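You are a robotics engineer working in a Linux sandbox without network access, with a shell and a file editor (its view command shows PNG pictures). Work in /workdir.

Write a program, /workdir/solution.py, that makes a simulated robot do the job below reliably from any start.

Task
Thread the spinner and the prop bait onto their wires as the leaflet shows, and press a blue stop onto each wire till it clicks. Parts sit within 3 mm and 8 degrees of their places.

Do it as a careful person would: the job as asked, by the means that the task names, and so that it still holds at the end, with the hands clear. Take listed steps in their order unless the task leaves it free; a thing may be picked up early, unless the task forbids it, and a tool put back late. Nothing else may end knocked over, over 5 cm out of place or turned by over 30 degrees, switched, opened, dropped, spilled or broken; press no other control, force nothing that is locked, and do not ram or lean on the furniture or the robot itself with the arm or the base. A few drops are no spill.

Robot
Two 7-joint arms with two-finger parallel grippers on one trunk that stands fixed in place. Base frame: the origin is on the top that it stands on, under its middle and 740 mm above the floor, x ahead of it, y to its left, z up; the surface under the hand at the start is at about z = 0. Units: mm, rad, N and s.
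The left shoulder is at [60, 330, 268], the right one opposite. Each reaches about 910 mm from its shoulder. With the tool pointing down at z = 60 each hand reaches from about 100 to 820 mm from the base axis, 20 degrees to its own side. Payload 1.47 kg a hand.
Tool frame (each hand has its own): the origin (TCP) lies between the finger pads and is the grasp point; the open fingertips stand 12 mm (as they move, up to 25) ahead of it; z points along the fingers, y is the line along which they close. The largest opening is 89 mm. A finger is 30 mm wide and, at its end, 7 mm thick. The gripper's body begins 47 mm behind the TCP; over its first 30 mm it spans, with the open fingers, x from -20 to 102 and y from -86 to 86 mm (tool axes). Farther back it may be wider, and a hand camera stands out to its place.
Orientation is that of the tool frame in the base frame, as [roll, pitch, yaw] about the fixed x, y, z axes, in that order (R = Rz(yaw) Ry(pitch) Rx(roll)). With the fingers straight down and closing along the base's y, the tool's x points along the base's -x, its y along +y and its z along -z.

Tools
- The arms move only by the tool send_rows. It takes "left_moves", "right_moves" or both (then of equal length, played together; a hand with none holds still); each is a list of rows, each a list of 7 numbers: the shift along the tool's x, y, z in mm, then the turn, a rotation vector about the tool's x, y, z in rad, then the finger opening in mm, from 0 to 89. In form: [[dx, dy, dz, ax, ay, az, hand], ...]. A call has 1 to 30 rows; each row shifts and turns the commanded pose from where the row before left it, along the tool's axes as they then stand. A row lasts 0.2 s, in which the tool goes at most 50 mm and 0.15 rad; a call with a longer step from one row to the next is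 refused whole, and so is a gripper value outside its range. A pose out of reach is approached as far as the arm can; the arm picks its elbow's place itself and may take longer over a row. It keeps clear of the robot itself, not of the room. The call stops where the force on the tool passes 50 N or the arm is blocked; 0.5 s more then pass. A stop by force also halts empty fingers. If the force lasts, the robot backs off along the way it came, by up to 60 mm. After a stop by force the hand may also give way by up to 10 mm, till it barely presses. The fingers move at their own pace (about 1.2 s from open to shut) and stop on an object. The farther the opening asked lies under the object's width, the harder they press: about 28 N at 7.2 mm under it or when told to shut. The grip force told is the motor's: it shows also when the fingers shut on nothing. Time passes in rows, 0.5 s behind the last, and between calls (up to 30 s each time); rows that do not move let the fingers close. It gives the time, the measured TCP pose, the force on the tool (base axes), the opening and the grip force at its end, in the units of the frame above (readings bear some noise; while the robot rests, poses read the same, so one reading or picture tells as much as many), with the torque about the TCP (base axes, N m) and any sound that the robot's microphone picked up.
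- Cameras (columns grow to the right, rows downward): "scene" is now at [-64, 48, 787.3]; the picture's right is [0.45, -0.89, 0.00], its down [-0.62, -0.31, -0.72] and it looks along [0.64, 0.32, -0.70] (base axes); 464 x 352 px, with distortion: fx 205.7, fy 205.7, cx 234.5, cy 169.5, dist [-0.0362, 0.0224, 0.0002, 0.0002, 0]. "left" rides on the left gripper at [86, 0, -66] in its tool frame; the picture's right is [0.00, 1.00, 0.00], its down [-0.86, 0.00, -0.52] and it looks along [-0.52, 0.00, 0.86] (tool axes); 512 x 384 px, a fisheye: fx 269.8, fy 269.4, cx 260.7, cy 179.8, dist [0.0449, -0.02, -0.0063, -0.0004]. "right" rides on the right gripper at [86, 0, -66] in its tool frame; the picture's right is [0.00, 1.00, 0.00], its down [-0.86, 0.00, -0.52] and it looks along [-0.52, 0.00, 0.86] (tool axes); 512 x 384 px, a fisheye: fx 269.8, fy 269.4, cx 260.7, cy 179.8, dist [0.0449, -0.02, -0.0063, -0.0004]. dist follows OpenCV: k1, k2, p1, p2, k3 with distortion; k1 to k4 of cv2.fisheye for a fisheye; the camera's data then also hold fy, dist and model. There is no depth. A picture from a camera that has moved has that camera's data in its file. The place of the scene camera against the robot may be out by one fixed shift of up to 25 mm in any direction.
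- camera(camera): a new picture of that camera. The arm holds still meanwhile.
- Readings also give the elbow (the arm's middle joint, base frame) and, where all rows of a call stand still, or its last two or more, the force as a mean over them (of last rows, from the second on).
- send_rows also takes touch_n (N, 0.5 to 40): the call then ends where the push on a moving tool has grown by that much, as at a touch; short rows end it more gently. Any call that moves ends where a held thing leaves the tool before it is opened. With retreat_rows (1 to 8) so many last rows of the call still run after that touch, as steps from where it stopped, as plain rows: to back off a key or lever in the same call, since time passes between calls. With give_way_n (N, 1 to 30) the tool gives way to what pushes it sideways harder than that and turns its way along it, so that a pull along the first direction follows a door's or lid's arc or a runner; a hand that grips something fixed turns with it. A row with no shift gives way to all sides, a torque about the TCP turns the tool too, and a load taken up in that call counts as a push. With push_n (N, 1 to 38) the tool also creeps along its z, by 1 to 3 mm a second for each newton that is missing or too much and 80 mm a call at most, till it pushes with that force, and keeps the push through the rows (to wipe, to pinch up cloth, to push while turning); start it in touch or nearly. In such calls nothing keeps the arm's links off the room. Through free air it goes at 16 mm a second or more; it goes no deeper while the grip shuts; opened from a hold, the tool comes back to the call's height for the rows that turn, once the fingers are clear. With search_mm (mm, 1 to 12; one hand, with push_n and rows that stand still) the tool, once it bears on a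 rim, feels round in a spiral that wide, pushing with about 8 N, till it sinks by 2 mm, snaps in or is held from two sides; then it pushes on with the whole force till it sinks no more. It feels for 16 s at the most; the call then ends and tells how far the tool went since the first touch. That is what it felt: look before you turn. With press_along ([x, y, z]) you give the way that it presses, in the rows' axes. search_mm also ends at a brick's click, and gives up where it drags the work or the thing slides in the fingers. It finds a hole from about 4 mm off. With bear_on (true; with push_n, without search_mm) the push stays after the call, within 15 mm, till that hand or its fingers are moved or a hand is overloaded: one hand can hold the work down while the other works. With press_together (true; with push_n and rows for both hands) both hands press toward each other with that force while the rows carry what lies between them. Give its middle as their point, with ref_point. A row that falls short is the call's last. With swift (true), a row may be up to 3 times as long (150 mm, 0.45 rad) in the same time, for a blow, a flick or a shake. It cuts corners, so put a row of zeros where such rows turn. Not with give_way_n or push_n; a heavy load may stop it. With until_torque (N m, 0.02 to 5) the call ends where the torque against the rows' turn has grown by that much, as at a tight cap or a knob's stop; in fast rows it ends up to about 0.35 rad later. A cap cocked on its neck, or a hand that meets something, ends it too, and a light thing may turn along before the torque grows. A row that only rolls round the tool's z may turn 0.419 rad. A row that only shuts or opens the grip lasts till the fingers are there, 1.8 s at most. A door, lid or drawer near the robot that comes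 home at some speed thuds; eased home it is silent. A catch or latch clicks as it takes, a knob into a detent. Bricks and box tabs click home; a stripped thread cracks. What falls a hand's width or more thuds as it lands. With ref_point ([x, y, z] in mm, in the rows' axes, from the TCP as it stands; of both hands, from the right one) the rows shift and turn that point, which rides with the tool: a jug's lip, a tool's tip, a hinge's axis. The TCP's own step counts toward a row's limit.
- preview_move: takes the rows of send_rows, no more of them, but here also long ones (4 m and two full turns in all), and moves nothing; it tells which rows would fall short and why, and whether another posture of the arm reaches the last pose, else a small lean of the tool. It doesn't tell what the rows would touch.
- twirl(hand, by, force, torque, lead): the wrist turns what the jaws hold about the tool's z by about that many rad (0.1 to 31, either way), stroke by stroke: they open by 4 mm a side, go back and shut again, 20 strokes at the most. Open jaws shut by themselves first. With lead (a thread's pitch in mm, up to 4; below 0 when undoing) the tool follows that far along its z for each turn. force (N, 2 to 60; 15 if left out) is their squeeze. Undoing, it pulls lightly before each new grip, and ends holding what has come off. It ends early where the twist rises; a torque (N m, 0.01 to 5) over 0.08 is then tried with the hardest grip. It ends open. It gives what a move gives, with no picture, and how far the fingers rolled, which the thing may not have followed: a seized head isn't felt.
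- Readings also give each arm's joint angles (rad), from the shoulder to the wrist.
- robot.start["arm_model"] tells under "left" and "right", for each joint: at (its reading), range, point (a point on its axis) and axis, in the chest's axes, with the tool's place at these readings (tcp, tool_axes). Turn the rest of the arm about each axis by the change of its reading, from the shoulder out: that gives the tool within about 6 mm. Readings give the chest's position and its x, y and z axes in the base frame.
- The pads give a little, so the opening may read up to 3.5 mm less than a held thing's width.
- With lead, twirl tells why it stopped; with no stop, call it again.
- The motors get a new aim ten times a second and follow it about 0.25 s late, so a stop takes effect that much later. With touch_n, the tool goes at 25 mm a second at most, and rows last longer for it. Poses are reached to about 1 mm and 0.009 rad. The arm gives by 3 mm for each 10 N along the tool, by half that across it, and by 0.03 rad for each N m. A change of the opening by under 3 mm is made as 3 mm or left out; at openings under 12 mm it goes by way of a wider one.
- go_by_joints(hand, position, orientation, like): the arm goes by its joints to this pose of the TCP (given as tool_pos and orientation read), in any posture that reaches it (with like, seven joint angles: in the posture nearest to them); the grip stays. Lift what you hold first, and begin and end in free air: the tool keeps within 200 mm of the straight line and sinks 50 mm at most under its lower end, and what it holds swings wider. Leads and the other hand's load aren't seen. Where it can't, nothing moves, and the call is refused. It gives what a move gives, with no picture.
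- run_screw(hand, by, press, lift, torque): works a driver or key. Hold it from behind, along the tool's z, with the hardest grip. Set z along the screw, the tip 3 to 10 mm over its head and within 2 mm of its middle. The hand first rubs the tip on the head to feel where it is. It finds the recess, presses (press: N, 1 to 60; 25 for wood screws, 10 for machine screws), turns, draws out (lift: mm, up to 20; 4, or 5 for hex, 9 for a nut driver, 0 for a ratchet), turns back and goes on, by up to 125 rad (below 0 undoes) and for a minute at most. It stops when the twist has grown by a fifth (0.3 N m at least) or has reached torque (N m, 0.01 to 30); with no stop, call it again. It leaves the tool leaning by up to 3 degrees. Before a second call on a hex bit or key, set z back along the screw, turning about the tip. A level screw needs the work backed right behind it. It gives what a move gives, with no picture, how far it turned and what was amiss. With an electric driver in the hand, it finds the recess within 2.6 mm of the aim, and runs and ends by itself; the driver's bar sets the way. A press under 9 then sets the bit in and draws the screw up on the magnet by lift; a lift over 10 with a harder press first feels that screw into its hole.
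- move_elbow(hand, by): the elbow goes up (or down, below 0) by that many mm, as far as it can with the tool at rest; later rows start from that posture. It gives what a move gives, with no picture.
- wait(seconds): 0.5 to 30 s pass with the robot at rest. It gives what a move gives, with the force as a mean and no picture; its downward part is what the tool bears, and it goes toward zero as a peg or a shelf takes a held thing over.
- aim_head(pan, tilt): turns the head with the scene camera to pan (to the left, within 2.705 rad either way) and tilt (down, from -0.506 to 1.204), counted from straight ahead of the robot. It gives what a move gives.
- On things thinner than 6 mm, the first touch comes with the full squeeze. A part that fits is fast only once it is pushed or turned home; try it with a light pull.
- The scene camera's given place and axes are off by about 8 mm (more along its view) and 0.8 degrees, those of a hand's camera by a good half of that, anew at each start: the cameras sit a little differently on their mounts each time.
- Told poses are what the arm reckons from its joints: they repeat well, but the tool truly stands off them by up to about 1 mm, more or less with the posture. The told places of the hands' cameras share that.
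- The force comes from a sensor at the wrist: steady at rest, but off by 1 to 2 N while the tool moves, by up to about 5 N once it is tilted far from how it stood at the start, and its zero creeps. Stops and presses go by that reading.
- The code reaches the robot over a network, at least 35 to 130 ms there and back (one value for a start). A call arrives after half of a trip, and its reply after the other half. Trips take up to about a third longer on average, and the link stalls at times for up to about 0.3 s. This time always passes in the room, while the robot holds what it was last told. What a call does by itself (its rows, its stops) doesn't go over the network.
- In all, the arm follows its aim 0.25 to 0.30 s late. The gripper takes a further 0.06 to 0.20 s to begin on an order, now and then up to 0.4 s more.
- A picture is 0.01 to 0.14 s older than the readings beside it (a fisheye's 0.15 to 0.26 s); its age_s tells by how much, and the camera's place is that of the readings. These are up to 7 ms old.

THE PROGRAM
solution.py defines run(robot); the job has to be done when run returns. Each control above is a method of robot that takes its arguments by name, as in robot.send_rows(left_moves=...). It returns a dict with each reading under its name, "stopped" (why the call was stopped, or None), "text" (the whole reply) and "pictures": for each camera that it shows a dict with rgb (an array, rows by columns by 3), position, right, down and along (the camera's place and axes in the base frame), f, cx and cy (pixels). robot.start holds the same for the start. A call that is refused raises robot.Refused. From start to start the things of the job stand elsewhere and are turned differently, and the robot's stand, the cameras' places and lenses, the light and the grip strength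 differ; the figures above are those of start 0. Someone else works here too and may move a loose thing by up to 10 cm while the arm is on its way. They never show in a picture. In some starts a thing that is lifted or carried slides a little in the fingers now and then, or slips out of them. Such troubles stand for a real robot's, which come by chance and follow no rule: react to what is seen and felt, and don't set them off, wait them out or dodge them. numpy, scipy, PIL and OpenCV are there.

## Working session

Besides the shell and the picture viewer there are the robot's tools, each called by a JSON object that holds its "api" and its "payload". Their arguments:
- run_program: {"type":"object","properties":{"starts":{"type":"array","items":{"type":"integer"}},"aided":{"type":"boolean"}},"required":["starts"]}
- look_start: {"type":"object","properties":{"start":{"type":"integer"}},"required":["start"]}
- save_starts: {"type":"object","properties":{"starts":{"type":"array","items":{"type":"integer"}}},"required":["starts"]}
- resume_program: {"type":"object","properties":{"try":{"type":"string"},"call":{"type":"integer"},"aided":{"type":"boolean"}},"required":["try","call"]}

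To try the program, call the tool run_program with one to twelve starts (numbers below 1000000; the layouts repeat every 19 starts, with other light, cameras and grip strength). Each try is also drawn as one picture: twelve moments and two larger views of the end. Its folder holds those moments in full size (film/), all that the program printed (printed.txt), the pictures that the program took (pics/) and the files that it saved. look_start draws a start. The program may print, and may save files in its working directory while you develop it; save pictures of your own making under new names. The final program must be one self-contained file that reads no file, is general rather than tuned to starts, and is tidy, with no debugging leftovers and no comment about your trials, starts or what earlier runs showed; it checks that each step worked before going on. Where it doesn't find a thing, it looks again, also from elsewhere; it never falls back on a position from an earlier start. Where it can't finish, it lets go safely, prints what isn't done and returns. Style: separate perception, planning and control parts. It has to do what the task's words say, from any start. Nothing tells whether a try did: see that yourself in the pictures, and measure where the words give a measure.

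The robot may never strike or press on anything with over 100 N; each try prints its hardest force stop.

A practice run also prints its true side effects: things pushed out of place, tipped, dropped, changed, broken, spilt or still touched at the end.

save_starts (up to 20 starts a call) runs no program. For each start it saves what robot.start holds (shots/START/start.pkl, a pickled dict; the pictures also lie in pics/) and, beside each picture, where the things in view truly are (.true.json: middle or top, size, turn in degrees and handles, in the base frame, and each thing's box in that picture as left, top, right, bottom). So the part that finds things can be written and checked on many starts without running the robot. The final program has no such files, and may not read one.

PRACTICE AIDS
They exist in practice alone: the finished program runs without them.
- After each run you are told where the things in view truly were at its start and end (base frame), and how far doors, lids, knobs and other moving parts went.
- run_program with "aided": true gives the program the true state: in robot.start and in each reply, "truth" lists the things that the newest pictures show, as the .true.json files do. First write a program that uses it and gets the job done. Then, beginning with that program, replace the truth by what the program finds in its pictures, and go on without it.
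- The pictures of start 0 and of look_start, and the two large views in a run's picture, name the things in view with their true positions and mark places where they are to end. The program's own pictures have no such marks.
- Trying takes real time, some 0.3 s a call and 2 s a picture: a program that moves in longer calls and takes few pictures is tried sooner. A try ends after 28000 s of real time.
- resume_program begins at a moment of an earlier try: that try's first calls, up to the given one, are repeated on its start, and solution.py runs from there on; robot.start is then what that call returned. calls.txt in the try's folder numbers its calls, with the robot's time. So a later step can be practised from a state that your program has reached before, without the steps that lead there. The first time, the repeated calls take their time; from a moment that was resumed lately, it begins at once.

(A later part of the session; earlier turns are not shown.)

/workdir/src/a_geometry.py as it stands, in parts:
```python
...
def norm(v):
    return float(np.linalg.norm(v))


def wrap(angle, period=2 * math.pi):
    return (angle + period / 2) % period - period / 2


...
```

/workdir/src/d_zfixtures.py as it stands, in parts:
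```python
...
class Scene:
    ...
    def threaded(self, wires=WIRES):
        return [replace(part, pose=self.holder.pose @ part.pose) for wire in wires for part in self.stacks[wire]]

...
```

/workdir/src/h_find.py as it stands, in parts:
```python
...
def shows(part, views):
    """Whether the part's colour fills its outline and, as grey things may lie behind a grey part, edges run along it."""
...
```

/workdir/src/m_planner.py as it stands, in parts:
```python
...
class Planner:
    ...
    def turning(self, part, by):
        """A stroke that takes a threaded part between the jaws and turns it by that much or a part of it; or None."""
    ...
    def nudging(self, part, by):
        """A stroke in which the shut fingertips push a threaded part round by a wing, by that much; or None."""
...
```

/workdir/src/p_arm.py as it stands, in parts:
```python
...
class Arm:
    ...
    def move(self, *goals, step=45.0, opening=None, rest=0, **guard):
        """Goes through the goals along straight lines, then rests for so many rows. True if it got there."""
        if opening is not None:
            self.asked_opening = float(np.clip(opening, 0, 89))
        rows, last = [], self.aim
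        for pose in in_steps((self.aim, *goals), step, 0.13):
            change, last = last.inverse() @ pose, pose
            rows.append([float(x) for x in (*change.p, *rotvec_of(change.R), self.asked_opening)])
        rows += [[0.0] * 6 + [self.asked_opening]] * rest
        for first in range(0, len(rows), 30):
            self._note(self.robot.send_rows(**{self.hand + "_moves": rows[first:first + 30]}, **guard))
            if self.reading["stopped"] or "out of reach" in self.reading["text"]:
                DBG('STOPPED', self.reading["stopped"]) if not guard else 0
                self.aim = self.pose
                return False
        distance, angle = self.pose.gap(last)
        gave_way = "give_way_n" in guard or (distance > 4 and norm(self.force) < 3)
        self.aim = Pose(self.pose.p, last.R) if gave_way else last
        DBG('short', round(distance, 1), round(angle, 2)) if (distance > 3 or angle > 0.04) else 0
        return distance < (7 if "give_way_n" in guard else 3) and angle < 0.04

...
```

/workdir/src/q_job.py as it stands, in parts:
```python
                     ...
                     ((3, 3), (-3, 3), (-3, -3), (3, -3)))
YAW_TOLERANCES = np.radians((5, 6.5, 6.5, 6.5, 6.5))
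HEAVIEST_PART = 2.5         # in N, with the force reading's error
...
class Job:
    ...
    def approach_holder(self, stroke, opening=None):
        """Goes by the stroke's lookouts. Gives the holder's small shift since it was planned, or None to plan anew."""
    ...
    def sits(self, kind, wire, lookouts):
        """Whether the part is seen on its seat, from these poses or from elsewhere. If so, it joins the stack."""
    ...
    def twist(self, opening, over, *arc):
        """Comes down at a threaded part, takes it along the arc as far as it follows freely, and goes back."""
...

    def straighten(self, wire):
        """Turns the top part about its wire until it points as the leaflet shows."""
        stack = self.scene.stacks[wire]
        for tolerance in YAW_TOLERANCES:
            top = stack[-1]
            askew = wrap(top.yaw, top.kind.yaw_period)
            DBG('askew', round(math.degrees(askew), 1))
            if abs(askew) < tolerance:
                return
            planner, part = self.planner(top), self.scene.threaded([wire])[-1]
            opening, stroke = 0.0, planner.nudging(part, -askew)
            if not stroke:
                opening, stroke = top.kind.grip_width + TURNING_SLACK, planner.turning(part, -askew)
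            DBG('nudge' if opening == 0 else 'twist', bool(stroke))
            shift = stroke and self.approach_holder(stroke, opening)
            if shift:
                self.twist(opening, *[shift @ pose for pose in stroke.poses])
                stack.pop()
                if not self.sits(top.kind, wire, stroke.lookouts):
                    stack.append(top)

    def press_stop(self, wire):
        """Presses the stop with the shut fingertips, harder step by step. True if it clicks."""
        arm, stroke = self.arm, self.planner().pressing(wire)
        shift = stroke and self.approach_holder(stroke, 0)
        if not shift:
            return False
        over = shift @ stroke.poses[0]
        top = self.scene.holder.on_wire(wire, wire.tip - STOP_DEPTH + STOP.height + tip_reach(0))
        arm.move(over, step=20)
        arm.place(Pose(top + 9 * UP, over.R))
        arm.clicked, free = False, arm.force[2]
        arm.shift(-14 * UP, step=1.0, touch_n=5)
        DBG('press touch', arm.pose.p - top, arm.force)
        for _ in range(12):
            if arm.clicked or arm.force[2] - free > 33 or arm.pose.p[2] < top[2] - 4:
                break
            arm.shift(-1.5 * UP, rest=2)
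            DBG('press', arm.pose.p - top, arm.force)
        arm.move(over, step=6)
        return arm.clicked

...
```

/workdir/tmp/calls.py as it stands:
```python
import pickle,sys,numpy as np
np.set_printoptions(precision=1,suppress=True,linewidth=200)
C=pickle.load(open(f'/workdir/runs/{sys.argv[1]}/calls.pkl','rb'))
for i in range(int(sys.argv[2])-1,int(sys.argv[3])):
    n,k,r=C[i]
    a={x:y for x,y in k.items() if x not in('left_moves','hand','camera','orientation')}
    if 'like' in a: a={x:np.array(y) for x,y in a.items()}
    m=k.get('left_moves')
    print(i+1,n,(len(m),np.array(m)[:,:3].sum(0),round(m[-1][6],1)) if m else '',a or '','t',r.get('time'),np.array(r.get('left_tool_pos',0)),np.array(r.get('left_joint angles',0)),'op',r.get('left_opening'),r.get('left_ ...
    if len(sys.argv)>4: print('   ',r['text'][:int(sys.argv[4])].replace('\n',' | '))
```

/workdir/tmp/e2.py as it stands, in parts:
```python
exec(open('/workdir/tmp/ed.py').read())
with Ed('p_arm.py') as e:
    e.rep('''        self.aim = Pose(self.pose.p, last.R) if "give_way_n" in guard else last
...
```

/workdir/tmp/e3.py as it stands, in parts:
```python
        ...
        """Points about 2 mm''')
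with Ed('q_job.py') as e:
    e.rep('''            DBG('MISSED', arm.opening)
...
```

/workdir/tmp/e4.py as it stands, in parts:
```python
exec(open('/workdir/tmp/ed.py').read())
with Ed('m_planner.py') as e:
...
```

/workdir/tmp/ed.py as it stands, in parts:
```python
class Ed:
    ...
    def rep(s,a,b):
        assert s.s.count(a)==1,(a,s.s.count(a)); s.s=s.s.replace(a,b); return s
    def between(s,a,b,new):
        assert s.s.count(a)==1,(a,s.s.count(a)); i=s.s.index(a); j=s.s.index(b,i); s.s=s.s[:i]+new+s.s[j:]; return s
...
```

```bash
cd /workdir && grep -E "askew|turning|turned|holds|nudge|twist" runs/035_start5/dbg.txt
```

```text
[42] askew 44.5
[42] nudge True
[50] turning 23 23 52
[58]   holds 0.0 [-0.2  0.2 -0.1]
[59]   turned (1.4743918072588074, 0.004250038462929065) [-0.2  0.2 -0.1]
[66] askew -6.3
[71] turning 24 24 52
[78]   holds 0.0 [-0.4  0.3  0. ]
[79]   turned (0.4686229860072302, 0.00278366739130141) [-0.4 -0.1 -0.2]
[86] askew -33.4
[86] nudge True
[91] turning 24 24 62
[100] askew -33.7
[100] nudge True
[105] turning 23 23 62
[114]   holds 0.0 [-0.6  0.   0. ]
[115]   turned (1.097115763911726, 0.004540985550687469) [-0.5 -0.1 -0.2]
[122] askew -2.7
[127] turning 23 23 62
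[136]   holds 0.0 [-0.5 -0.2  0.2]
[137]   turned (0.8855194762851926, 0.0008763073087072893) [-0.4 -0.3  0. ]
[144] askew 13.4
[144] nudge True
[149] turning 24 24 52
[159]   holds 0.0 [-0.3 -0.3  0.1]
[160]   turned (1.178428089741651, 0.003590275811700263) [-0.5 -0.2  0.1]
[167] askew -5.0
[172] turning 24 24 52
[180]   holds 0.0 [-0.3 -0.3  0.4]
[181]   turned (0.8659136397179854, 0.004232020879716644) [-0.3 -0.4  0.2]
[188] askew -12.0
[188] nudge True
[193] turning 23 23 62
[200]   holds 0.0 [-0.3 -0.3  0.3]
[201]   turned (1.4127229082092112, 0.003481339103616878) [-0.4 -0.3  0.2]
[208] askew -6.0
[215] turning 54 54 62
[223]   holds 0.0 [-0.5 -0.3  0.7]
[224]   turned (1.6048637884728836, 0.004527205059195194) [-0.5 -0.4  0.5]
[231] askew 47.9
[231] nudge True
[238] turning 39 39 52
[253] askew 49.2
[253] nudge True
[260] turning 24 24 62
[266]   holds 0.0 [-0.4 -0.4  0.4]
[267]   turned (1.5186000632222332, 0.0029702581841174356) [-0.4 -0.3  0.5]
[274] askew 11.0
[274] nudge True
[279] turning 23 23 52
[288]   holds 0.0 [-0.5 -0.4  0.8]
[289]   turned (0.9634281140839476, 0.004356268551672807) [-0.4 -0.3  0.5]
[296] askew 8.8
[296] nudge True
[301] turning 23 23 52
[309]   holds 0.0 [-0.3 -0.2  0.6]
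[310]   turned (1.233824066365734, 0.002891199230255443) [-0.2 -0.3  0.6]
[317] askew 7.6
[317] nudge True
[322] turning 24 24 52
```

```bash
cd /workdir && python3 tmp/calls.py 035_start5 91 97; python3 tmp/calls.py 035_start5 238 250; python3 tmp/calls.py 035_start5 322 331
```

```text
91 camera   t None 0 0 op None None  
92 send_rows (7, array([ 37.6, -49.9,  62.4]), 0.0)  t 296.8 [613.5 238.5 224.1] [ 0.3  0.   0.   2.3 -1.8  0.6  2.2] op 0.0 23.0  
93 send_rows (3, array([-0.3,  0.2,  3.3]), 0.0)  t 298.0 [615.9 239.5 222. ] [ 0.3  0.1  0.   2.3 -1.8  0.6  2.2] op 0.0 22.6  
94 send_rows (29, array([-126.3,    0.4,   66.8]), 0.0) {'touch_n': 4} t 304.4 [615.5 239.2  78.1] [ 0.3  0.4  0.1  2.2 -2.1  0.8  2.6] op 0.0 22.4  
95 send_rows (13, array([127.9,  -0.4, -67.7]), 0.0)  t 307.6 [615.  239.  222.7] [ 0.3  0.1  0.1  2.3 -1.8  0.7  2.2] op 0.0 22.4  
96 send_rows (1, array([0.2, 0.1, 1.3]), 0.0)  t 308.4 [616.9 240.4 222. ] [ 0.3  0.1  0.1  2.3 -1.8  0.6  2.2] op 0.0 22.3  
97 send_rows (6, array([-50.7, -50.2, -89.4]), 0.0)  t 310.2 [502.1 244.  227. ] [ 0.3 -0.3  0.   2.6 -1.3  0.6  1.8] op 0.0 22.6  
238 camera   t None 0 0 op None None  
239 send_rows (7, array([47.6, 49.9, 59.3]), 0.0)  t 559.4 [619.8 234.9 225.7] [ 0.3  0.1  0.   2.1 -1.2  0.8  1.9] op 0.0 22.4  
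240 send_rows (3, array([-1.4,  0.1,  0.5]), 0.0)  t 560.6 [619.9 234.8 224.8] [ 0.3  0.1  0.   2.1 -1.2  0.8  1.9] op 0.0 22.5  
241 send_rows (3, array([-0.7, -0.1, -0. ]), 0.0)  t 561.8 [618.7 234.5 223.8] [ 0.3  0.1  0.   2.1 -1.2  0.8  1.9] op 0.0 22.4  
242 send_rows (30, array([-115.5,    0.6,   89.7]), 0.0) {'touch_n': 4} t 568.4 [619.9 235.2  79. ] [ 0.4  0.4  0.   2.1 -1.6  0.7  2.3] op 0.0 22.7  
243 send_rows (1, array([-3.8,  0. ,  3. ]), 0.0) {'touch_n': 4} t 569.2 [619.8 235.2  73.4] [ 0.4  0.4  0.   2.1 -1.6  0.7  2.4] op 0.0 22.7  
244 send_rows (3, array([ 2.2,  0. , -0.5]), 0.0)  t 570.4 [620.9 235.8  75.6] [ 0.4  0.4  0.   2.1 -1.6  0.7  2.3] op 0.0 22.9  
245 send_rows (3, array([-3.1,  0.1, -0. ]), 0.0)  t 571.6 [619.1 234.9  73.5] [ 0.4  0.4  0.   2.1 -1.6  0.8  2.4] op 0.0 22.7  
246 send_rows (3, array([-0.2,  0.5,  0.2]), 0.0)  t 572.8 [619.2 234.4  73.5] [ 0.4  0.4  0.   2.1 -1.6  0.7  2.4] op 0.0 22.9  
247 send_rows (6, array([-12.6,  -0.1,   9.9]), 0.0) {'touch_n': 3} t 574.6 [619.1 234.7  57.2] [ 0.4  0.5 -0.   2.1 -1.6  0.7  2.4] op 0.0 22.6  
248 send_rows (15, array([ 133.7,    0.8, -104.7]), 0.0)  t 578.2 [619.5 233.3 227.1] [ 0.3  0.1  0.   2.1 -1.2  0.8  1.9] op 0.0 22.9  
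249 send_rows (1, array([ 1.1, -0.6,  1.4]), 0.0)  t 579.0 [620.  234.5 227. ] [ 0.3  0.1  0.   2.1 -1.2  0.8  1.9] op 0.0 21.9  
250 send_rows (6, array([-65.8,  50.2, -83.1]), 0.0)  t 580.8 [568.4 129.7 228.4] [ 0.5  0.1  0.2  2.1 -1.1  1.   2. ] op 0.0 23.0  
322 camera   t None 0 0 op None None  
323 send_rows (7, array([ 47.6, -49.8,  59.4]), 0.0)  t 705.9 [603.  246.7 226.6] [ 0.1 -0.   0.2  2.3 -1.4  0.5  1.9] op 0.0 22.2  
324 send_rows (3, array([-2.8, -0.5,  0.2]), 0.0)  t 707.1 [600.8 246.2 224.1] [ 0.1 -0.   0.2  2.3 -1.5  0.5  1.9] op 0.0 22.6  
325 send_rows (3, array([ 0.5, -0.1,  0.4]), 0.0)  t 708.3 [601.9 246.7 224.2] [ 0.1 -0.   0.2  2.3 -1.5  0.5  1.9] op 0.0 22.8  
326 send_rows (30, array([-115.3,   -0.6,   89.9]), 0.0) {'touch_n': 4} t 714.9 [602.3 246.6  79.1] [ 0.1  0.3  0.2  2.3 -2.   0.6  2.5] op 0.0 23.0  
327 send_rows (1, array([-3.8, -0. ,  3. ]), 0.0) {'touch_n': 4} t 715.8 [602.3 246.6  73.9] [ 0.1  0.4  0.2  2.3 -2.   0.6  2.5] op 0.0 22.6  
328 send_rows (13, array([120.9,   0.7, -94.2]), 0.0)  t 719.0 [603.3 246.1 227.5] [ 0.1 -0.   0.2  2.3 -1.4  0.5  1.9] op 0.0 22.5  
329 send_rows (1, array([-3.5, -1.2,  0.7]), 0.0)  t 719.8 [601.8 246.2 224.4] [ 0.1 -0.   0.2  2.3 -1.5  0.5  1.9] op 0.0 22.9  
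330 send_rows (6, array([-65.9, -50.2, -83.2]), 0.0)  t 721.6 [484.1 249.9 224.8] [ 0.2 -0.4  0.1  2.7 -1.2  0.5  1.8] op 0.0 22.5  
331 camera   t None 0 0 op None None  
```

```bash
cd /workdir && cat > tmp/e5.py <<'EOF'
exec(open('/workdir/tmp/ed.py').read())
with Ed('p_arm.py') as e:
    e.rep("(distance > 4 and norm(self.force) < 3)","(distance > 6 and norm(self.force) < 3)")
    e.rep('''return distance < (7 if "give_way_n" in guard else 3) and angle < 0.04''','''return distance < (7 if "give_way_n" in guard else 5) and angle < 0.04''')
with Ed('q_job.py') as e:
    e.rep("YAW_TOLERANCES = np.radians((5, 6.5, 6.5, 6.5, 6.5))","YAW_TOLERANCES = np.radians((4.5, 4.5, 5.5, 5.5, 6.5, 6.5, 6.5))")
    e.between("    def straighten(self, wire):","    def press_stop(",'''    def turn_top(self, wire, by):
        """Turns the wire's top part by about that much, and looks at it again."""
        stack = self.scene.stacks[wire]
        top, part = stack[-1], self.scene.threaded([wire])[-1]
        planner = self.planner(top)
        opening, stroke = 0.0, planner.nudging(part, by)
        if not stroke:
            opening, stroke = top.kind.grip_width + TURNING_SLACK, planner.turning(part, by)
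        DBG('nudge' if opening == 0 else 'twist', bool(stroke), round(math.degrees(by)))
        shift = stroke and self.approach_holder(stroke, opening)
        if shift:
            self.twist(opening, *[shift @ pose for pose in stroke.poses])
            stack.pop()
            if not self.sits(top.kind, wire, stroke.lookouts):
                stack.append(top)

    def straighten(self, wire):
        """Turns the top part until it points as the leaflet shows. What a push falls short is added to the next."""
        stack, shortfall, sense = self.scene.stacks[wire], {-1: 0.0, 0: 0.0, 1: 0.0}, 0
        for tolerance in YAW_TOLERANCES:
            needed = -wrap(stack[-1].yaw, stack[-1].kind.yaw_period)
            DBG('askew', round(math.degrees(-needed), 1))
            if abs(needed) < tolerance:
                return
            if abs(needed) < 0.25:
                shortfall[sense] = float(np.clip(shortfall[sense] + 0.8 * sense * needed, -0.15, 0.2))
            sense = 1 if needed > 0 else -1
            self.turn_top(wire, sense * max(0.03, abs(needed) + shortfall[sense]))

''')
EOF
python3 tmp/e5.py; (cat tmp/NUDGE; echo "def _main(robot): _nudge(robot,0,(0,-30,20,-12,60))") > tmp/EXP; grep -n "=====\|askew" runs/031_start28/dbg.txt runs/031_start22/dbg.txt | cut -c1-90
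```

```text
runs/031_start28/dbg.txt:29:[31] ===== propeller prop bait 37.5
runs/031_start28/dbg.txt:57:[69] askew 44.7
runs/031_start28/dbg.txt:58:[69] ===== skirt spinner 132.0
runs/031_start28/dbg.txt:86:[109] ===== white bead prop bait 198.6
runs/031_start28/dbg.txt:114:[149] ===== bullet weight spinner 260.1
runs/031_start28/dbg.txt:142:[185] ===== striped body prop bait 320.9
runs/031_start28/dbg.txt:172:[223] ===== red bead spinner 390.4
runs/031_start28/dbg.txt:201:[262] ===== red bead prop bait 452.7
runs/031_start28/dbg.txt:246:[354] ===== spinner blade spinner 600.0
runs/031_start28/dbg.txt:274:[391] askew -136.6
runs/031_start28/dbg.txt:288:[417] askew -73.3
runs/031_start28/dbg.txt:308:[458] askew -11.4
runs/031_start28/dbg.txt:328:[502] askew 0.0
runs/031_start28/dbg.txt:329:[502] ===== head prop bait 815.2
runs/031_start28/dbg.txt:357:[540] askew -4.5
runs/031_start28/dbg.txt:358:[540] ===== white bead spinner 876.7
runs/031_start28/dbg.txt:386:[580] ===== propeller prop bait 938.8
runs/031_start28/dbg.txt:414:[614] askew -0.1
runs/031_start28/dbg.txt:415:[614] ===== stop spinner 992.6
runs/031_start28/dbg.txt:489:[694] ===== stop prop bait 1104.1
runs/031_start22/dbg.txt:29:[30] ===== propeller prop bait 36.2
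runs/031_start22/dbg.txt:57:[69] askew -0.4
runs/031_start22/dbg.txt:58:[69] ===== skirt spinner 130.1
runs/031_start22/dbg.txt:86:[106] ===== white bead prop bait 187.5
runs/031_start22/dbg.txt:115:[146] ===== bullet weight spinner 249.7
runs/031_start22/dbg.txt:143:[182] ===== striped body prop bait 308.0
runs/031_start22/dbg.txt:171:[221] ===== red bead spinner 376.6
runs/031_start22/dbg.txt:199:[259] ===== red bead prop bait 436.1
runs/031_start22/dbg.txt:249:[364] ===== spinner blade spinner 594.8
runs/031_start22/dbg.txt:291:[456] askew 148.6
runs/031_start22/dbg.txt:311:[496] askew 0.6
runs/031_start22/dbg.txt:312:[496] ===== head prop bait 799.5
runs/031_start22/dbg.txt:340:[538] askew 2.9
runs/031_start22/dbg.txt:341:[538] ===== white bead spinner 861.1
runs/031_start22/dbg.txt:369:[572] ===== propeller prop bait 910.6
runs/031_start22/dbg.txt:397:[608] askew -0.7
runs/031_start22/dbg.txt:398:[608] ===== stop spinner 961.9
runs/031_start22/dbg.txt:449:[669] ===== stop prop bait 1048.1
```

{"api": "resume_program", "payload": {"try": "031_start5", "call": 67, "aided": true}}

```text
start 5: the program ran to its end; ended at 802 s after 382 calls; force stops 0; side effects: none; picture: runs/036_start5/film.png
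truly, at the start (base frame, mm): wire holder middle [590.0, 292.0, 88.0], turned -32.0 degrees; lure skirt middle [569.0, 438.0, 21.0], turned -130.0 degrees; bullet weight middle [541.0, 517.0, 14.0], turned 86.0 degrees; red bead middle [322.0, 199.0, 7.0], turned 114.0 degrees; spinner blade middle [750.0, 478.0, 18.0], turned -80.0 degrees; white bead middle [460.0, 334.0, 7.0], turned -92.0 degrees; lure propeller middle [415.0, 250.0, 26.0], turned -135.0 degrees; white bead middle [712.0, 300.0, 7.0], turned -74.0 degrees; striped lure body middle [470.0, 383.0, 24.0], turned 38.0 degrees; red bead middle [736.0, 432.0, 24.0], turned -62.0 degrees; lure head middle [844.0, 425.0, 13.0], turned 56.0 degrees; lure propeller middle [460.0, 205.0, 26.0], turned -135.0 degrees; wire stop middle [638.0, 628.0, 19.0], turned -116.0 degrees; wire stop middle [476.0, 73.0, 7.0], turned -7.0 degrees; lure parts board middle [438.0, 226.0, 14.0], turned -135.0 degrees; blue t-shirt middle [241.0, 24.0, 30.0], its own corners (two of the hem, then the upper outer ends) [[345.0, 79.0, 3.0], [204.0, 67.0, 2.0], [205.0, 47.0, 14.0], [321.0, -2.0, 1.0]], the middle of its top edge [176.0, -1.0, 5.0], 19% lying open
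truly, at the end (base frame, mm): wire holder middle [591.0, 292.0, 88.0], turned -32.0 degrees; lure skirt middle [569.0, 438.0, 21.0], turned -130.0 degrees; bullet weight middle [541.0, 517.0, 14.0], turned 86.0 degrees; red bead middle [322.0, 199.0, 7.0], turned 114.0 degrees; spinner blade middle [750.0, 478.0, 18.0], turned -80.0 degrees; white bead middle [460.0, 334.0, 7.0], turned -92.0 degrees; lure propeller middle [415.0, 250.0, 26.0], turned -135.0 degrees; white bead middle [712.0, 300.0, 7.0], turned -74.0 degrees; striped lure body middle [470.0, 383.0, 24.0], turned 38.0 degrees; red bead middle [736.0, 432.0, 24.0], turned -62.0 degrees; lure head middle [844.0, 425.0, 13.0], turned 56.0 degrees; lure propeller middle [634.0, 266.0, 46.0], turned 150.0 degrees; wire stop middle [638.0, 628.0, 19.0], turned -116.0 degrees; wire stop middle [476.0, 73.0, 7.0], turned -7.0 degrees; leaflet middle [777.0, 163.0, 133.0], turned -135.0 degrees; lure parts board middle [438.0, 226.0, 14.0], turned -135.0 degrees
sits True
by 0 (44, 44, [591.0, 292.0]) -> (-3, -4, [591.0, 292.0]) strokes 3
by -30 (-28, -27, [591.0, 292.0]) -> (-1, 0, [591.0, 292.0]) strokes 2
by 20 (15, 16, [591.0, 292.0]) -> (-2, -2, [591.0, 292.0]) strokes 2
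by -12 (-8, -7, [591.0, 292.0]) -> (0, 1, [591.0, 292.0]) strokes 2
by 60 (52, 53, [591.0, 292.0]) -> (2, 2, [591.0, 292.0]) strokes 2
```

```bash
cd /workdir; ls; ls tmp | head -100; wc -l src/*.py; cat solution.py; cat dev.py; cat tmp/EXP | head -80
```

```text
__pycache__
datalib.py
dev.py
dset.py
explib.py
hooks.py
mont.py
mont2.py
pics
rl.py
runs
shots
solution.py
src
start0
tmp
tools_truth.py
view.py
D60.pkl
EXP
NUDGE
RESUME
a.png
b.png
blk.sh
body.py
c1.py
c2.py
c3.py
c4.py
c5.py
cal1.py
cal2.py
calls.py
drops.py
e1.py
e2.py
e3.py
e4.py
e5.py
e6.py
e7.py
e8.py
e9.py
ed.py
ev.sh
f1.py
f2.py
f3.py
l0.png
l1.png
l2.png
l3.png
l4.png
l5.png
links.py
m1.py
m2.py
m3.py
mc.py
mc_a.txt
mc_a0.txt
mc_b.txt
mc_b0.txt
mcmap.py
mounts.pkl
mounts2.pkl
nat.py
o1
o1.txt
o2
o2.txt
p1.py
pin1.py
pl1.py
pl2.py
pl_a.txt
pl_b.txt
pl_old.txt
ref.py
refu.py
rims_a.pkl
rims_b.pkl
s1.py
s2.py
s3.py
s4.py
s5.py
slide.py
solution_main.py
src_021
src_022
src_023
src_030
src_before31
t1.py
t10.py
t10b.py
t2.py
t20.py
t21.py
t22.py
t23.py
t24.py
t3.py
t30.py
t31.py
t32.py
t33.py
t34.py
t35.py
t36.py
t37.py
t38.py
t39.py
t4.py
t40.py
t41.py
   124 src/a_geometry.py
    26 src/b_camera.py
    58 src/c_hand.py
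   148 src/d_things.py
   195 src/d_zfixtures.py
   186 src/e_view.py
   234 src/f_fit.py
    59 src/g_plan.py
   472 src/h_find.py
    89 src/k_kinematics.py
    66 src/l_space.py
   567 src/m_planner.py
   123 src/p_arm.py
   586 src/q_job.py
  2933 total
exec(open('/workdir/dev.py').read())
_main=run
if os.path.exists('/workdir/tmp/EXP'): exec(open('/workdir/tmp/EXP').read())
def run(robot): dev_run(robot,_main)
"""development helpers: loads the sources into one namespace"""
import glob,pickle,json,os,sys,time
for _f in sorted(glob.glob(os.environ.get('SRC','/workdir/src')+'/*.py'))+['/workdir/hooks.py']:
    exec(compile(open(_f).read(),_f,'exec'))
def load(f): return pickle.load(open(f,'rb'))
CAMERA_PLACE=CAMERA_MOUNT.p
def _nudge(robot,n,turns):
    global find_scene
    job=Job(robot); job.steps_left=list(STEPS[n+1:]); fs0=find_scene; kind,wire=STEPS[n]
    def fs(*a):
        sc=fs0(*a)
        for k,w in STEPS[:n]: sc.stack(w,sc.seated(k,w,sc.holder.yaw))
        return sc
    find_scene=fs; job.first_survey(); print('sits',job.sits(kind,wire,()))
    def truth():
        z=job.scene.stacks[wire][-1].middle[2]; T=STATE['truth']; h=[t for t in T if t['name']=='wire holder'][0]
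        t=[t for t in T if t['name'].endswith(kind.name) and abs(t['centre'][2]-z)<5 and norm(np.subtract(t['centre'],h['centre'])[:2])<70][0]
        return round(math.degrees(wrap(math.radians(t['yaw']-h['yaw']),kind.yaw_period))),round(math.degrees(wrap(job.scene.stacks[wire][-1].yaw,kind.yaw_period))),h['centre'][:2]
    twist=job.twist
    for by in turns:
        if by:
            top=job.scene.stacks[wire][-1]; st=job.planner(top).nudging(job.scene.threaded([wire])[-1],math.radians(by)); shift=st and job.approach_holder(st,0)
            if not shift: print('no nudge',by); continue
            job.twist(0,*[shift@p for p in st.poses]); job.scene.stacks[wire].pop(); job.sits(kind,wire,st.lookouts)
        a=truth(); n0=sum('turning' in l for l in LOG); job.straighten(wire); print('by',by,a,'->',truth(),'strokes',sum('turning' in l for l in LOG)-n0)
    job.rise()
def _main(robot): _nudge(robot,0,(0,-30,20,-12,60))
```

```bash
cd /workdir; cat src/a_geometry.py src/b_camera.py src/c_hand.py src/d_things.py
```

```text
"""Threads a spinner and a prop bait onto the two wires of their holder and caps both wires.

The file has five parts: geometry, the models of the parts, perception, planning and control.
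Lengths are in mm, angles in rad, forces in N; places are in the robot's base frame.
"""
import copy
import itertools
import math
from dataclasses import dataclass, field, replace
from functools import cached_property

import cv2
import numpy as np
from scipy import ndimage
from scipy.optimize import least_squares
from scipy.spatial import ConvexHull, Delaunay, cKDTree
from scipy.spatial.transform import Rotation

# ======================================================================================
# Geometry
# ======================================================================================

UP = np.array([0.0, 0.0, 1.0])


def unit(v):
    v = np.asarray(v, float)
    return v / np.maximum(np.linalg.norm(v, axis=-1, keepdims=True), 1e-12)


def norm(v):
    return float(np.linalg.norm(v))


def wrap(angle, period=2 * math.pi):
    return (angle + period / 2) % period - period / 2


def heading(azimuth):
    return np.array([math.cos(azimuth), math.sin(azimuth), 0.0])


def azimuth_of(v):
    return math.atan2(v[1], v[0])


def angle_between(a, b):
    return math.acos(float(np.clip(unit(a) @ unit(b), -1, 1)))


def turn(rotvec):
    return cv2.Rodrigues(np.asarray(rotvec, float))[0]


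def rotvec_of(matrix):
    return Rotation.from_matrix(matrix).as_rotvec()


def roll_pitch_yaw(R):
    yaw = math.atan2(R[1, 0], R[0, 0])
    rest = turn(-yaw * UP) @ R
    return [math.atan2(-rest[1, 2], rest[1, 1]), math.atan2(-rest[2, 0], rest[0, 0]), yaw]


def turn_onto(a, b):
    """The least turn that takes direction a to direction b."""
    axis = np.cross(a, b)
    if norm(axis) < 1e-9:
        return np.eye(3) if np.dot(a, b) > 0 else turn(frame_along(a)[:, 0] * math.pi)
    return turn(unit(axis) * angle_between(a, b))


def frame_along(z, hint=(1.0, 0.0, 0.0)):
    """Axes whose third is z and whose first lies as near to the hint as it can."""
    z = unit(z)
    x = np.asarray(hint, float) - z * (z @ hint)
    if norm(x) < 1e-3:
        x = np.cross(z, [0.0, 1.0, 0.0]) if abs(z[1]) < 0.9 else np.cross(z, UP)
    x = unit(x)
    return np.column_stack([x, np.cross(z, x), z])


def tool_axes(azimuth, lean):
    """Tool axes with level jaws, the fingers leaning toward the azimuth and the camera on that side."""
    h = heading(azimuth)
    z = h * math.sin(lean) - UP * math.cos(lean)
    x = h * math.cos(lean) + UP * math.sin(lean)
    return np.column_stack([x, np.cross(z, x), z])


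@dataclass(frozen=True)
class Pose:
    p: np.ndarray
    R: np.ndarray

    def __matmul__(self, other):
        return Pose(self.p + self.R @ other.p, self.R @ other.R)

    def inverse(self):
        return Pose(-self.R.T @ self.p, self.R.T)

    def apply(self, points):
        return np.asarray(points) @ self.R.T + self.p

    def local(self, points):
        return (np.asarray(points) - self.p) @ self.R

    def shifted(self, by):
        return Pose(self.p + by, self.R)

    def toward(self, other, share):
        return Pose(self.p + (other.p - self.p) * share,
                    self.R @ turn(rotvec_of(self.R.T @ other.R) * share))

    def gap(self, other):
        """Distance and angle to another pose."""
        return norm(other.p - self.p), norm(rotvec_of(self.R.T @ other.R))


def in_steps(poses, distance, angle):
    """Poses along straight lines through these, the first left out, no farther apart than so much."""
    for a, b in zip(poses, poses[1:]):
        count = max(1, *np.ceil(np.divide(a.gap(b), (distance, angle))).astype(int))
        yield from (a.toward(b, (i + 1) / count) for i in range(count))


@dataclass(frozen=True)
class Lens:
    """OpenCV's fisheye model."""
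    focal: np.ndarray
    centre: np.ndarray
    dist: np.ndarray

    def _radius(self, theta):
        t2 = theta * theta
        k = self.dist
        return theta * (1 + t2 * (k[0] + t2 * (k[1] + t2 * (k[2] + t2 * k[3]))))

    def project(self, points):
        off_axis = np.maximum(np.hypot(points[..., 0], points[..., 1]), 1e-9)
        theta = np.arctan2(off_axis, points[..., 2])
        radius = self._radius(np.minimum(theta, 1.25)) + 3 * np.maximum(theta - 1.25, 0)
        return points[..., :2] * (radius / off_axis)[..., None] * self.focal + self.centre

    def rays(self, pixels):
        xy = (np.asarray(pixels, float) - self.centre) / self.focal
        radius = np.maximum(np.linalg.norm(xy, axis=-1), 1e-9)
        theta = np.linspace(0, 1.25, 800)
        theta = np.interp(radius, self._radius(theta), theta)
        return np.concatenate([xy * (np.sin(theta) / radius)[..., None], np.cos(theta)[..., None]], -1)

# ======================================================================================
# Models of the hand and of the things
# ======================================================================================

CAMERA_PITCH = 0.544
CAMERA_MOUNT = Pose(np.array([86.7, 0.0, -66.65]),
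                    turn([0.0, -CAMERA_PITCH, 0.0]) @ turn([0.0, 0.0, math.pi / 2]))
PAD_HALF_WIDTH = 15.0


def tip_reach(opening):
    """How far the fingertips stand ahead of the TCP: they ride on 55 mm links."""
    return math.sqrt(55.0 ** 2 - (opening / 2 - 9.6) ** 2) - 30.0


def finger_boxes(opening):
    """Both fingers with their links, as (low corner, high corner) in the tool frame."""
    y, tip = opening / 2, tip_reach(opening)
    side = [((-15, y, tip - 40), (15, y + 7, tip - 0.7)),
            ((-9, y, tip - 40), (9, y + 14, tip - 11)),
            ((-13, y, tip - 58), (13, y + 30, tip - 38)),
            ((-13, 0, -75), (13, min(y + 53, 86), tip - 56))]
    mirrored = [((lo[0], -hi[1], lo[2]), (hi[0], -lo[1], hi[2])) for lo, hi in side]
    return np.array(side + mirrored, float)


def finger_outline(opening):
    """Points on the fingers' outline as the hand's camera sees it, and the outline's directions there."""
    y, tip = opening / 2, tip_reach(opening)
    lines = [((10, y, tip - 1.7), (-11, y, tip - 1.7), 8), ((-15, y, tip - 4), (-15, y, tip - 30), 8),
             ((15, y + 6, tip - 2.3), (15, y + 3, tip - 2.3), 3), ((15, y + 7, tip - 9), (15, y + 7, tip - 2), 4)]
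    if opening < 60:
        lines.append(((7, y + 14, tip - 27), (7, y + 14, tip - 20), 4))
    points, directions = [], []
    for side, (a, b, count) in itertools.product((1, -1), lines):
        a, b = np.multiply(a, [1, side, 1]), np.multiply(b, [1, side, 1])
        points.append(np.linspace(a, b, count))
        directions.append(np.tile(unit(b - a) * side, (count, 1)))
    return np.vstack(points), np.vstack(directions)


PALM_BOXES = np.array([((-22, -56, -77), (22, 56, -47)),
                       ((-38, -56, -185), (40, 56, -77)),
                       ((-58, -24, -119), (-30, 24, -78)),
                       ((40, -8, -125), (80, 8, -85)),
                       ((70, -18, -102), (112, 18, -62))], float)


def box_corners(boxes):
    pick = np.array(list(itertools.product((0, 1), repeat=3)))
    return boxes[:, pick, np.arange(3)]


def box_distance(points, boxes):
    """Each point's signed distance from the nearest box."""
    out = np.abs(points[..., None, :] - boxes.mean(1)) - (boxes[:, 1] - boxes[:, 0]) / 2
    return (np.linalg.norm(np.maximum(out, 0), axis=-1) + np.minimum(out.max(-1), 0)).min(-1)


def lathe(*profile, around=18):
    """Points on a body of revolution about z, from (height, radius) pairs."""
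    a = np.linspace(0, 2 * math.pi, around, endpoint=False)
    return np.vstack([np.column_stack([r * np.cos(a), r * np.sin(a), np.full(around, z)]) for z, r in profile])


def leaf(root, tip, width, twist=0.0, taper=0.0, bulge=0.0):
    """Points on an oval blade from its root to its tip."""
    along = (np.array(tip, float) - root) / 2
    across = turn(unit(along) * twist) @ [0.0, width / 2, 0.0]
    normal = unit(np.cross(along, across))
    a = np.linspace(0, 2 * math.pi, 24, endpoint=False)[:, None]
    rim = np.cos(a) * along + np.sin(a) * (1 + taper * np.cos(a)) * across
    return np.vstack([rim, 0.6 * rim[::2] + bulge * normal]) + root + along


@dataclass(frozen=True, eq=False)
class Kind:
    """A kind of part. Its frame has z along the bore, upward as threaded, with the origin at the foot."""
    name: str
    colour: str
    pieces: tuple               # convex pieces in the part's colour
    height: float
    grip_heights: tuple         # where the pads may take it, the best place first
    grip_width: float
    marks: tuple = ()           # convex pieces that are white, grey or black
    mouths: tuple = (1, -1)     # the ends at which the bore can be seen: top, foot
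    either_way_up: bool = False
    yaw_period: float = 0.0     # 0 where the turn about the bore cannot be seen
    winged: bool = False        # the jaws must close across the part's x
    soft: bool = False          # taken from the side it squashes, so it is stood up before it is threaded
    usual_match: float = 0.86   # how well its outline can be expected to fit
    rest_tilts: tuple = (0, 0)  # about the part's y, when it rests on a flat top foot down, and foot up

    @cached_property
    def outline(self):
        return np.vstack(self.pieces + self.marks)

    @cached_property
    def middle(self):
        return (self.outline.min(0) + self.outline.max(0)) / 2

    @cached_property
    def radius(self):
        return float(np.linalg.norm(self.outline - self.middle, axis=1).max())

    @cached_property
    def colour_centre(self):
        """The middle of what shows in the part's colour."""
        sizes = [ConvexHull(piece, qhull_options="QJ").area for piece in self.pieces]
        return np.average([piece.mean(0) for piece in self.pieces], axis=0, weights=sizes)

    @cached_property
    def rims(self):
        """Points on the rims of a winged part's hub and wings, and the rims' directions there."""
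        loops = [lathe((z, HUB_RADIUS), around=10) for z in (0, self.height)] + [wing[:24] for wing in self.pieces[1:]]
        points = np.vstack(loops)
        directions = np.vstack([unit(np.roll(loop, -1, 0) - np.roll(loop, 1, 0)) for loop in loops])
        shown = (np.arange(len(points)) < 20) | (np.hypot(points[:, 0], points[:, 1]) > HUB_RADIUS + 2)
        return points[shown], directions[shown]

    @cached_property
    def wing_points(self):
        """A point well out on each wing."""
        return [0.22 * wing[12] + 0.78 * wing[0] for wing in self.pieces[1:]]

    @cached_property
    def skin(self):
        """Points about 2 mm apart all over the part."""
        points = [self.outline]
        for piece in self.pieces + self.marks:
            corners = piece[ConvexHull(piece, qhull_options="QJ").simplices]
            shares = np.random.default_rng(0).dirichlet(np.ones(3), 40)
            points.append((shares @ corners).reshape(-1, 3))
        points = np.vstack(points)
        return points[np.unique(np.round(points / 1.8), axis=0, return_index=True)[1]]


def bead(name, colour, radius):
    shape = lathe(*[(7 + z, radius * math.sqrt(1 - (z / 9.4) ** 2)) for z in (-7, -5, -2.6, 0, 2.6, 5, 7)])
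    return Kind(name, colour, (shape,), 14, (7,), 14.2, either_way_up=True)


MOUTH_RADIUS = 2.4
HUB_RADIUS = 5.5
HUB = lathe((0, HUB_RADIUS), (12, HUB_RADIUS))
RED_BEAD = bead("red bead", "red", 7.1)
WHITE_BEAD = bead("white bead", "plain", 7.5)
STOP = Kind("stop", "blue", (lathe((0, 5.9), (11.5, 5.9), (13.2, 5.3), (14, 4.2)),), 14, (7, 9.5), 12.1, mouths=(-1,))
BULLET = Kind("bullet weight", "brass", (lathe((0, 6.8), (2, 7.2), (14, 7.2), (21, 6.4), (27, 4.9)),),
              27, (12, 17), 14)
HEAD = Kind("head", "yellow", (lathe((0, 11.2), (2, 12.4), (12, 12.5), (17, 11.2), (21.5, 8.8), (25, 5.5)),),
            25, (10, 13, 15.5, 18), 25.2, yaw_period=math.pi,
            marks=tuple(lathe((12, 4), (13.4, 3.6), around=10)[:, [0, 2, 1]] * [1, s, 1] + 10.5 * UP for s in (1, -1)))
BODY = Kind("striped body", "green",
            (lathe((0, 5.5), (8, 8.3), (19, 11.2), (30, 12.5), (42, 12.5), (47, 11.6), (48, 10.3)),), 48, (32, 38), 24.2)
SKIRT = Kind("skirt", "orange", (lathe((0, 4), (3, 12.8), (13, 12.0), (23, 10.0), (31, 7.4)),), 42, (41, 36), 13.8,
             marks=(lathe((31, 6.6), (42, 6.6)),), mouths=(), soft=True, usual_match=0.7)
BLADE = Kind("spinner blade", "brass", (HUB, leaf((5.5, 0, 10), (34, 0, -17.5), 24, taper=0.18, bulge=1.5)),
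             12, (6,), 10.5, yaw_period=2 * math.pi, winged=True, rest_tilts=(-0.40, -0.77))
PROPELLER = Kind("propeller", "plain", (HUB,) + tuple(leaf((5 * s, 0, 6), (27.3 * s, 0, 6), 13.5, 0.55 * s * s, 0.1)
                                                    for s in (1, -1)),
                 12, (7,), 10.5, either_way_up=True, yaw_period=math.pi, winged=True)
KINDS = (RED_BEAD, WHITE_BEAD, STOP, BULLET, HEAD, BODY, SKIRT, BLADE, PROPELLER)


@dataclass(frozen=True, eq=False)
class Part:
    """A part as it was seen: its pose, how much of its outline the pictures bear out, and the fit's cost."""
    kind: Kind
    pose: Pose
    match: float = 1.0
    cost: float = 0.0

    @property
    def middle(self):
        return self.pose.apply(self.kind.middle)

    @property
    def axis(self):
        return self.pose.R[:, 2]

    @cached_property
    def skin(self):
        return self.pose.apply(self.kind.skin)

    @property
    def upright(self):
        return (abs(self.axis[2]) if self.kind.either_way_up else self.axis[2]) > 0.6

    @property
    def inverted(self):
        return self.axis[2] < -0.6 and not self.kind.either_way_up

    @property
    def yaw(self):
        return azimuth_of(self.pose.R[:, 0])

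    @property
    def flipped(self):
        return self.pose @ Pose(self.kind.height * UP, turn([math.pi, 0, 0]))

    @property
    def both_ways(self):
        """The poses in which the part may count as the right way up."""
        return (self.pose, self.flipped) if self.kind.either_way_up else (self.pose,)
```

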